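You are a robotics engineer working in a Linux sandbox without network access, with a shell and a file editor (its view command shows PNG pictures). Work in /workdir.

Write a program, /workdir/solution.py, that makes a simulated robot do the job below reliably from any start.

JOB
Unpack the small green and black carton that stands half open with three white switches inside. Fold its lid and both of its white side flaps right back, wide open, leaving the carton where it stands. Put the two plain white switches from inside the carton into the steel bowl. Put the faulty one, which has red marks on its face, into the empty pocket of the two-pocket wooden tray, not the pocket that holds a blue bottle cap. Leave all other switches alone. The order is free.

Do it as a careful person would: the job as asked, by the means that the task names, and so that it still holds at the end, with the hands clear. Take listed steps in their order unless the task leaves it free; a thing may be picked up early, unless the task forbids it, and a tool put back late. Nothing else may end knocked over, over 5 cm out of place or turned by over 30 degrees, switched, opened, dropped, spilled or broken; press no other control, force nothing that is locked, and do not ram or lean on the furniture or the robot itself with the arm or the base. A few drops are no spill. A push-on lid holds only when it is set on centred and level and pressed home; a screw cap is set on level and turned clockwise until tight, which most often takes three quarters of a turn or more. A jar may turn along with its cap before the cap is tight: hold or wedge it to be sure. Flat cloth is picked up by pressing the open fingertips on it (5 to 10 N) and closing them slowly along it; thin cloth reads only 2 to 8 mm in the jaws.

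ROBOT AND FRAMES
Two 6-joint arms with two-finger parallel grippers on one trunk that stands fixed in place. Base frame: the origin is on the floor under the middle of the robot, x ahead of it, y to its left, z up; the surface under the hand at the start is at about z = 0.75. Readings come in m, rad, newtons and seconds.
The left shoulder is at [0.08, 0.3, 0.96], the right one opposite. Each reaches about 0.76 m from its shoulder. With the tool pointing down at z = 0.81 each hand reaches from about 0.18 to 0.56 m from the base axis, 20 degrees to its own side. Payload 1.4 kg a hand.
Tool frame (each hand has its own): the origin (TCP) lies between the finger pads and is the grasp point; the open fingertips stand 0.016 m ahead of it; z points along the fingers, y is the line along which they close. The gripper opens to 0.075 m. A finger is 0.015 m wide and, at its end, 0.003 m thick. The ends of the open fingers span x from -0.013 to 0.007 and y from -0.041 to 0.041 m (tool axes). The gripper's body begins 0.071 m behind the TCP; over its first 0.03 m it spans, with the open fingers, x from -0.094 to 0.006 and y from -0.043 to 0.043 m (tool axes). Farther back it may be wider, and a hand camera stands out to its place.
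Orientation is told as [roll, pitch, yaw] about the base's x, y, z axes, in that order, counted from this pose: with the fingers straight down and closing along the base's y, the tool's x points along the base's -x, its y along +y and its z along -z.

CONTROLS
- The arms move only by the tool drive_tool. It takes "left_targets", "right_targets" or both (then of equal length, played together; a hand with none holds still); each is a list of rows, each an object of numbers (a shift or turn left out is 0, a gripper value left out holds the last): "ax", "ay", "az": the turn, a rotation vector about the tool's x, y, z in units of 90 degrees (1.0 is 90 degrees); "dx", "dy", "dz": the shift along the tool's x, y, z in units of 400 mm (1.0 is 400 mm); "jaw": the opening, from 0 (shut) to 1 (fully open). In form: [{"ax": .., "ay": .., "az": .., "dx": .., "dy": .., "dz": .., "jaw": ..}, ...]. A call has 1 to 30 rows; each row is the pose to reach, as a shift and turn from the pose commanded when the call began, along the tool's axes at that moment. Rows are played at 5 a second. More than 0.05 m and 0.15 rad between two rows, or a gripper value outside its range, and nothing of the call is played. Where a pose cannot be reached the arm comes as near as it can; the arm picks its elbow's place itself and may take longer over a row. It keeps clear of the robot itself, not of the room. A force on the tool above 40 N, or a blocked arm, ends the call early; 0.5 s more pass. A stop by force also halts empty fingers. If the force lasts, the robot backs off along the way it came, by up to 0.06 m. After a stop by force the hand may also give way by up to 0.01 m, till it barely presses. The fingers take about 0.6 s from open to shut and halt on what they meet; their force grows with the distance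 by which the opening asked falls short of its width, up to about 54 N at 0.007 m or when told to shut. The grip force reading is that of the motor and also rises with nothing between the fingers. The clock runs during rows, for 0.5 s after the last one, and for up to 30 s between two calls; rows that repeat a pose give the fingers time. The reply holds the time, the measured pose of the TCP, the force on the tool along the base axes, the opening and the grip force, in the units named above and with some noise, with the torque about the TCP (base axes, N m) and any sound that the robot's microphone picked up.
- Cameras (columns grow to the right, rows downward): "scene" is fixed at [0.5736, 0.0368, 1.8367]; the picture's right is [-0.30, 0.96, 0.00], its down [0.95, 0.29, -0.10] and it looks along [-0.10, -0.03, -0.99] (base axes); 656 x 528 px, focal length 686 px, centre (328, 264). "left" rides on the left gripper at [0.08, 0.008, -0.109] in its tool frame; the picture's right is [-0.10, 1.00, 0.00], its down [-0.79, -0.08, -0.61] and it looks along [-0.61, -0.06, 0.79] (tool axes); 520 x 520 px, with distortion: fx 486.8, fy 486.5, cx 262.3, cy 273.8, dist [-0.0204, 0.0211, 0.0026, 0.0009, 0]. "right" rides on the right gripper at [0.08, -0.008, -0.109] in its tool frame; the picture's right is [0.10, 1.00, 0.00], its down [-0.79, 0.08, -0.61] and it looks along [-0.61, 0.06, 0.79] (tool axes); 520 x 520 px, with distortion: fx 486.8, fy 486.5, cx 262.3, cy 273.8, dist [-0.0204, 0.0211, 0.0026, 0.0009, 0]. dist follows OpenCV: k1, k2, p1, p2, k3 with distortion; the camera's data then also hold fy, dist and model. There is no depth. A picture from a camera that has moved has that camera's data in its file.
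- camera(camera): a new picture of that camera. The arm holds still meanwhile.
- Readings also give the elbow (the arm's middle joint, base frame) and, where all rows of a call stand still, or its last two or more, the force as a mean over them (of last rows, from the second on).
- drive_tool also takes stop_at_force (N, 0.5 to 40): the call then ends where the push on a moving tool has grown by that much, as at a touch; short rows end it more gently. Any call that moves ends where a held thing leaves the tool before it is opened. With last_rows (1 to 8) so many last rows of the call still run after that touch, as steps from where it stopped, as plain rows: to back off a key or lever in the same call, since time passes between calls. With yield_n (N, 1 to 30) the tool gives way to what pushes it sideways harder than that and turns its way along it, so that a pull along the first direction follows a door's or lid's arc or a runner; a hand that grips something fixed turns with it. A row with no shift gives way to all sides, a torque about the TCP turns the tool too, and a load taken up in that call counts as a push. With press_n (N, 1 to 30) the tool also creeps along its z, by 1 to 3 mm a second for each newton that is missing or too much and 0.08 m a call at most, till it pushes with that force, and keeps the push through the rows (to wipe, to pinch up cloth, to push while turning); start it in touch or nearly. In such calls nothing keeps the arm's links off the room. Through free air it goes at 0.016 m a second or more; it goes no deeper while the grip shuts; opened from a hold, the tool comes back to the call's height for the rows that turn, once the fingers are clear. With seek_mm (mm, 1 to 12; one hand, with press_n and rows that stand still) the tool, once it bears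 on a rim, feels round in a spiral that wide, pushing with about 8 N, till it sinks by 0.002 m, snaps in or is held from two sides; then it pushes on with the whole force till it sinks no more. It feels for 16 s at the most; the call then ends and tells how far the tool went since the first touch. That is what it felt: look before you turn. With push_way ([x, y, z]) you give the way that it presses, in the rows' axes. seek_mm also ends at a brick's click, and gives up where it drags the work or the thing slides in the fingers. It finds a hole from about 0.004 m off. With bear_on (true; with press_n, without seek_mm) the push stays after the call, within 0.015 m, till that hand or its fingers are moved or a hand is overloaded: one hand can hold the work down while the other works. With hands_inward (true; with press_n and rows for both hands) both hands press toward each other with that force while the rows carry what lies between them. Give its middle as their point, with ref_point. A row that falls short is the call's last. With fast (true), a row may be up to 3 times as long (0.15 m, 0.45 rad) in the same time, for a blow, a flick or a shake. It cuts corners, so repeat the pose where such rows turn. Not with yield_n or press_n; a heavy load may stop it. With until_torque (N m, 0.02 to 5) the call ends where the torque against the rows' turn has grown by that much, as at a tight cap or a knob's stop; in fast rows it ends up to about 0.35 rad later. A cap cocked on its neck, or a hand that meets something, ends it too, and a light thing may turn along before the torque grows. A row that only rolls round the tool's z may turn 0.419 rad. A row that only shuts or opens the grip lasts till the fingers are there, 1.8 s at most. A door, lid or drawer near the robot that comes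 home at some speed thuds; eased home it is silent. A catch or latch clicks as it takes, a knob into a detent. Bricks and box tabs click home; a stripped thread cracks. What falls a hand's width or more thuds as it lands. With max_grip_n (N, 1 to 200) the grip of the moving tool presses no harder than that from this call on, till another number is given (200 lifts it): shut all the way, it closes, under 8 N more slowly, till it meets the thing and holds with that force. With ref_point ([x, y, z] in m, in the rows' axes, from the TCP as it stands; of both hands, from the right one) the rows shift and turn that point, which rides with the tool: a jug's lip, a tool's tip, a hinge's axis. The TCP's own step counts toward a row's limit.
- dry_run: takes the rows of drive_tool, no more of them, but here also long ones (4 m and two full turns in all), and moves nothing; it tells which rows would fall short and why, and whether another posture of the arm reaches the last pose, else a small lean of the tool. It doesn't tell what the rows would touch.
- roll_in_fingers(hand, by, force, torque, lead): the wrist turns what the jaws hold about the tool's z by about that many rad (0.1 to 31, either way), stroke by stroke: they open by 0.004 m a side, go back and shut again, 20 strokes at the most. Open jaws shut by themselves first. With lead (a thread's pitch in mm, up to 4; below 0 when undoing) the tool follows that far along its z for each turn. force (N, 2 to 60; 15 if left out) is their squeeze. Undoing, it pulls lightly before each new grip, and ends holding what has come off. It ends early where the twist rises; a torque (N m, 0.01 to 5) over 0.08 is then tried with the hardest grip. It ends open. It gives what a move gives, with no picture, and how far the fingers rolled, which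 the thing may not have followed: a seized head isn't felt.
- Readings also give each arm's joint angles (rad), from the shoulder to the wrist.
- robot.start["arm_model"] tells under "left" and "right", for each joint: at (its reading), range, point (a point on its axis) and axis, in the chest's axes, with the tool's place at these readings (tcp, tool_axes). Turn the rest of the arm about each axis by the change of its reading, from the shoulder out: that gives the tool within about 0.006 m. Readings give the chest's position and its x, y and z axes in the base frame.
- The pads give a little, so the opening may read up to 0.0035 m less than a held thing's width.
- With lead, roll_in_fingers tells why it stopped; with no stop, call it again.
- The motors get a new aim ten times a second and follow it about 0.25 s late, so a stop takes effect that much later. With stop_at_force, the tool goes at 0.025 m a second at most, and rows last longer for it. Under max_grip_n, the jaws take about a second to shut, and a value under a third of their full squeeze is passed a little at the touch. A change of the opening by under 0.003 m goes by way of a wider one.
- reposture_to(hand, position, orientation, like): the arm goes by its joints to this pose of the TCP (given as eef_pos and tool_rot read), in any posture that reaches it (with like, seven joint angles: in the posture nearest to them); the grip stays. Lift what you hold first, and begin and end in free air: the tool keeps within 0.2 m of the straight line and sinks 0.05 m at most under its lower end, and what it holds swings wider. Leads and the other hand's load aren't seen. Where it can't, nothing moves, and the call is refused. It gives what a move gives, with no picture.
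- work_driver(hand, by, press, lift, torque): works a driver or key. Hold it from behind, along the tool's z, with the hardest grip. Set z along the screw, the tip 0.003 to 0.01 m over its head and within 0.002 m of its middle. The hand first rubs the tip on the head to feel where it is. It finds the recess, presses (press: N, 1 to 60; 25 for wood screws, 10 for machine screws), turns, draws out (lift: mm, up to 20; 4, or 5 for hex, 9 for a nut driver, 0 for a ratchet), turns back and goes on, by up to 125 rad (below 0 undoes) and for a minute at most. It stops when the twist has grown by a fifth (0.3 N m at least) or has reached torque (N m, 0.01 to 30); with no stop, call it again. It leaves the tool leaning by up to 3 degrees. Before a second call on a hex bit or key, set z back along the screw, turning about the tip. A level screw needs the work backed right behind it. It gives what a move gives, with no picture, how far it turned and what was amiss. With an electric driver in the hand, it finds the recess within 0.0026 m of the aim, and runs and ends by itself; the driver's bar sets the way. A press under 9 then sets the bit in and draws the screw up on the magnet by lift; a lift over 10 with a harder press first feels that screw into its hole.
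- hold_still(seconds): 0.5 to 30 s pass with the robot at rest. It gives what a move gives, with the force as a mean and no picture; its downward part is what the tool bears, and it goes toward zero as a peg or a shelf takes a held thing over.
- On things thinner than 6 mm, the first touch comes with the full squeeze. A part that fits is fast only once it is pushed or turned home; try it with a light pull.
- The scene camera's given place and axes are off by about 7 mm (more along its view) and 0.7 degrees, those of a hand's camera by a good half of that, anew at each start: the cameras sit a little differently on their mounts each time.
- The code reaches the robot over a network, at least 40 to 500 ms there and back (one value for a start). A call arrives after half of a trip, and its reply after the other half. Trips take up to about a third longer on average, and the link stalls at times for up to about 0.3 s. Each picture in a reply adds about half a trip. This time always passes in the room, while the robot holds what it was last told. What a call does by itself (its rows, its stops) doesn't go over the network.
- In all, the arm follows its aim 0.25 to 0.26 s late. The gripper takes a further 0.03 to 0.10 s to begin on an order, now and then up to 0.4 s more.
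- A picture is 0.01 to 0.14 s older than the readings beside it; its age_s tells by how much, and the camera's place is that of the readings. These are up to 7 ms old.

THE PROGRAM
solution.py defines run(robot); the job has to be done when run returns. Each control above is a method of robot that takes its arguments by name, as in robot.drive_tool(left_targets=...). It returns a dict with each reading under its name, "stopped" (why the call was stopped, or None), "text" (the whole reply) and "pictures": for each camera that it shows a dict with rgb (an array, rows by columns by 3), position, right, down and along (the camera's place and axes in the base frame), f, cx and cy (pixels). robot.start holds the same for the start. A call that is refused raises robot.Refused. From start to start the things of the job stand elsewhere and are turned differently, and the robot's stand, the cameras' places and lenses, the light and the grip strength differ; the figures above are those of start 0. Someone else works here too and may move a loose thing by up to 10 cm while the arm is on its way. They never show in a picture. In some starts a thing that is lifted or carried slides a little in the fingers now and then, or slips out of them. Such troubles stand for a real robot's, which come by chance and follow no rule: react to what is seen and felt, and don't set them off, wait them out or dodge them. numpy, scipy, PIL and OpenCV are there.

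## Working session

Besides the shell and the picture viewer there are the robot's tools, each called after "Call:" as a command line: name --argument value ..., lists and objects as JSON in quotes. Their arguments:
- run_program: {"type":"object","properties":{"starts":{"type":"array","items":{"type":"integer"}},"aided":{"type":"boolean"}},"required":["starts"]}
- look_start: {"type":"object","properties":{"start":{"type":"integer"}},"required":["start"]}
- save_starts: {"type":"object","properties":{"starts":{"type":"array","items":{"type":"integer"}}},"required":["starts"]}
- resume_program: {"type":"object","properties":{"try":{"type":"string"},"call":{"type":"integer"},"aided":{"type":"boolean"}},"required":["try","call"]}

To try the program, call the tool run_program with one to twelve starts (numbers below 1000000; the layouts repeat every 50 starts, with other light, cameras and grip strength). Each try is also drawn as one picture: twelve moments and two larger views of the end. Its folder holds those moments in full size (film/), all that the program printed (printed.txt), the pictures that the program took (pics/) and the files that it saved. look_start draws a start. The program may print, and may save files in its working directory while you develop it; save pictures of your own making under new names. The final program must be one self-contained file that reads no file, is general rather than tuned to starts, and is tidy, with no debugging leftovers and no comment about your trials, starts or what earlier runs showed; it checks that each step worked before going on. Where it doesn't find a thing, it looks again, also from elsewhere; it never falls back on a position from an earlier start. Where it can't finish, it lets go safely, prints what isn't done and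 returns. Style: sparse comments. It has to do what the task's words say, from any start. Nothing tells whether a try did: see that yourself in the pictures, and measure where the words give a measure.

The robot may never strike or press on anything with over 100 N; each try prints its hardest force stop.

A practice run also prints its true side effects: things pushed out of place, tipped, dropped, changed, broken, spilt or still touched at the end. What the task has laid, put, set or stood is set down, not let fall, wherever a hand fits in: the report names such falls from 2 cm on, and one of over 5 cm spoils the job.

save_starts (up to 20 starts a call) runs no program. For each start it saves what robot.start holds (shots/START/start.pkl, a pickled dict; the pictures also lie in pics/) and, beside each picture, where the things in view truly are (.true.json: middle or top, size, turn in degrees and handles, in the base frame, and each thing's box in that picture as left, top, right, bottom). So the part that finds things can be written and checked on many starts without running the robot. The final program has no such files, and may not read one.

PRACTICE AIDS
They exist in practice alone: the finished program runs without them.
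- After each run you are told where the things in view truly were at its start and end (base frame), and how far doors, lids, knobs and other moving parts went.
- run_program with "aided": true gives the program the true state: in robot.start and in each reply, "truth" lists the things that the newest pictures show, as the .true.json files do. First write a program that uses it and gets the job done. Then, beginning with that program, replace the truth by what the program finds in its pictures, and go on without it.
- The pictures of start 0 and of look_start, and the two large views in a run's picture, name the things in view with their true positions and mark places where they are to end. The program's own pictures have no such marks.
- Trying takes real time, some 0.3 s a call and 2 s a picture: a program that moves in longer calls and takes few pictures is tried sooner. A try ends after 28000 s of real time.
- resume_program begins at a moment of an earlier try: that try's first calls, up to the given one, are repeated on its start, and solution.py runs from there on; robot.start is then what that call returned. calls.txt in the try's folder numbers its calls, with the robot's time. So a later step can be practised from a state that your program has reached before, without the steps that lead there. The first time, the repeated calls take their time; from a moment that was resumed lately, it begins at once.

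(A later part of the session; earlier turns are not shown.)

View /workdir/view/ends.png

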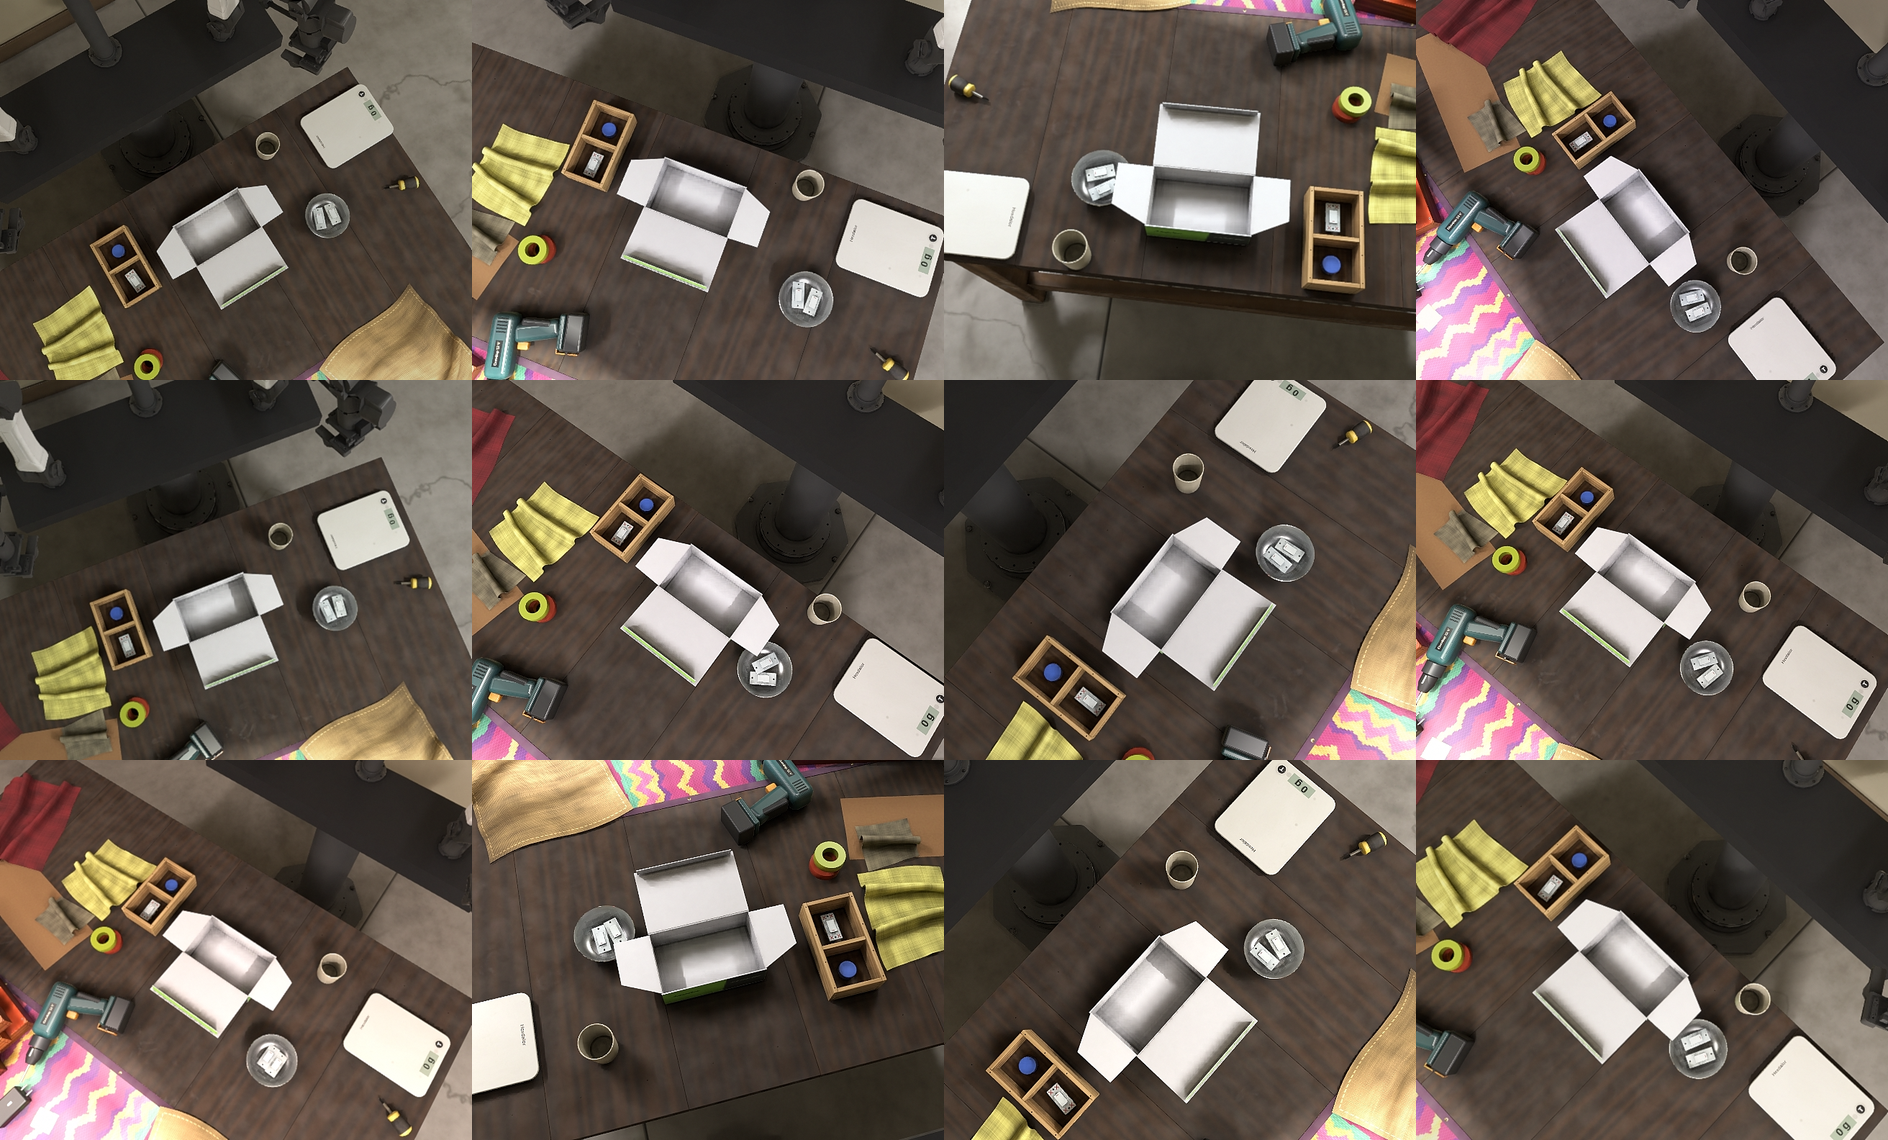

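View /workdir/runs/041_start608/film.png

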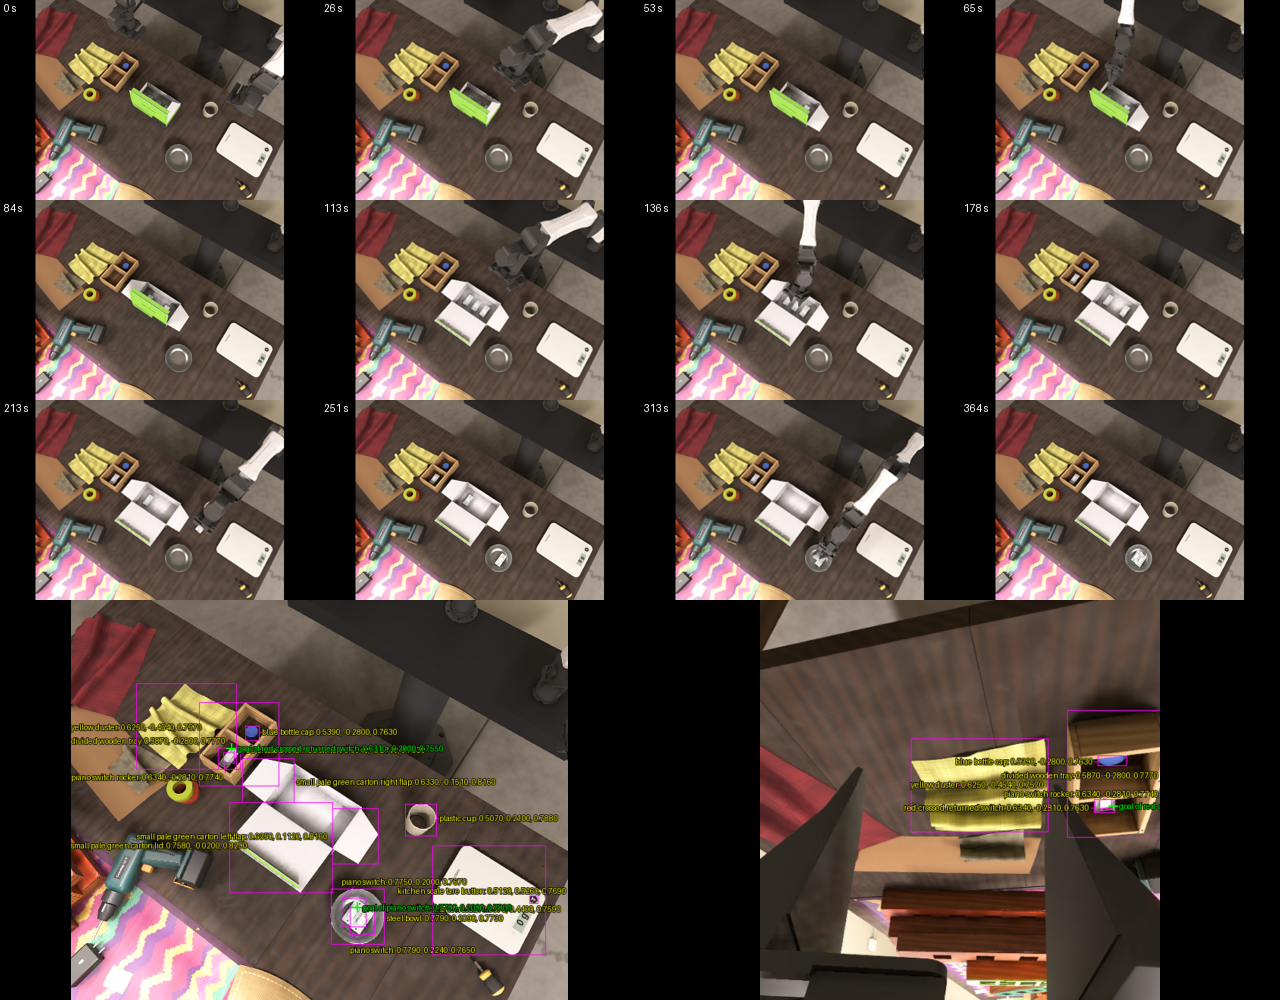

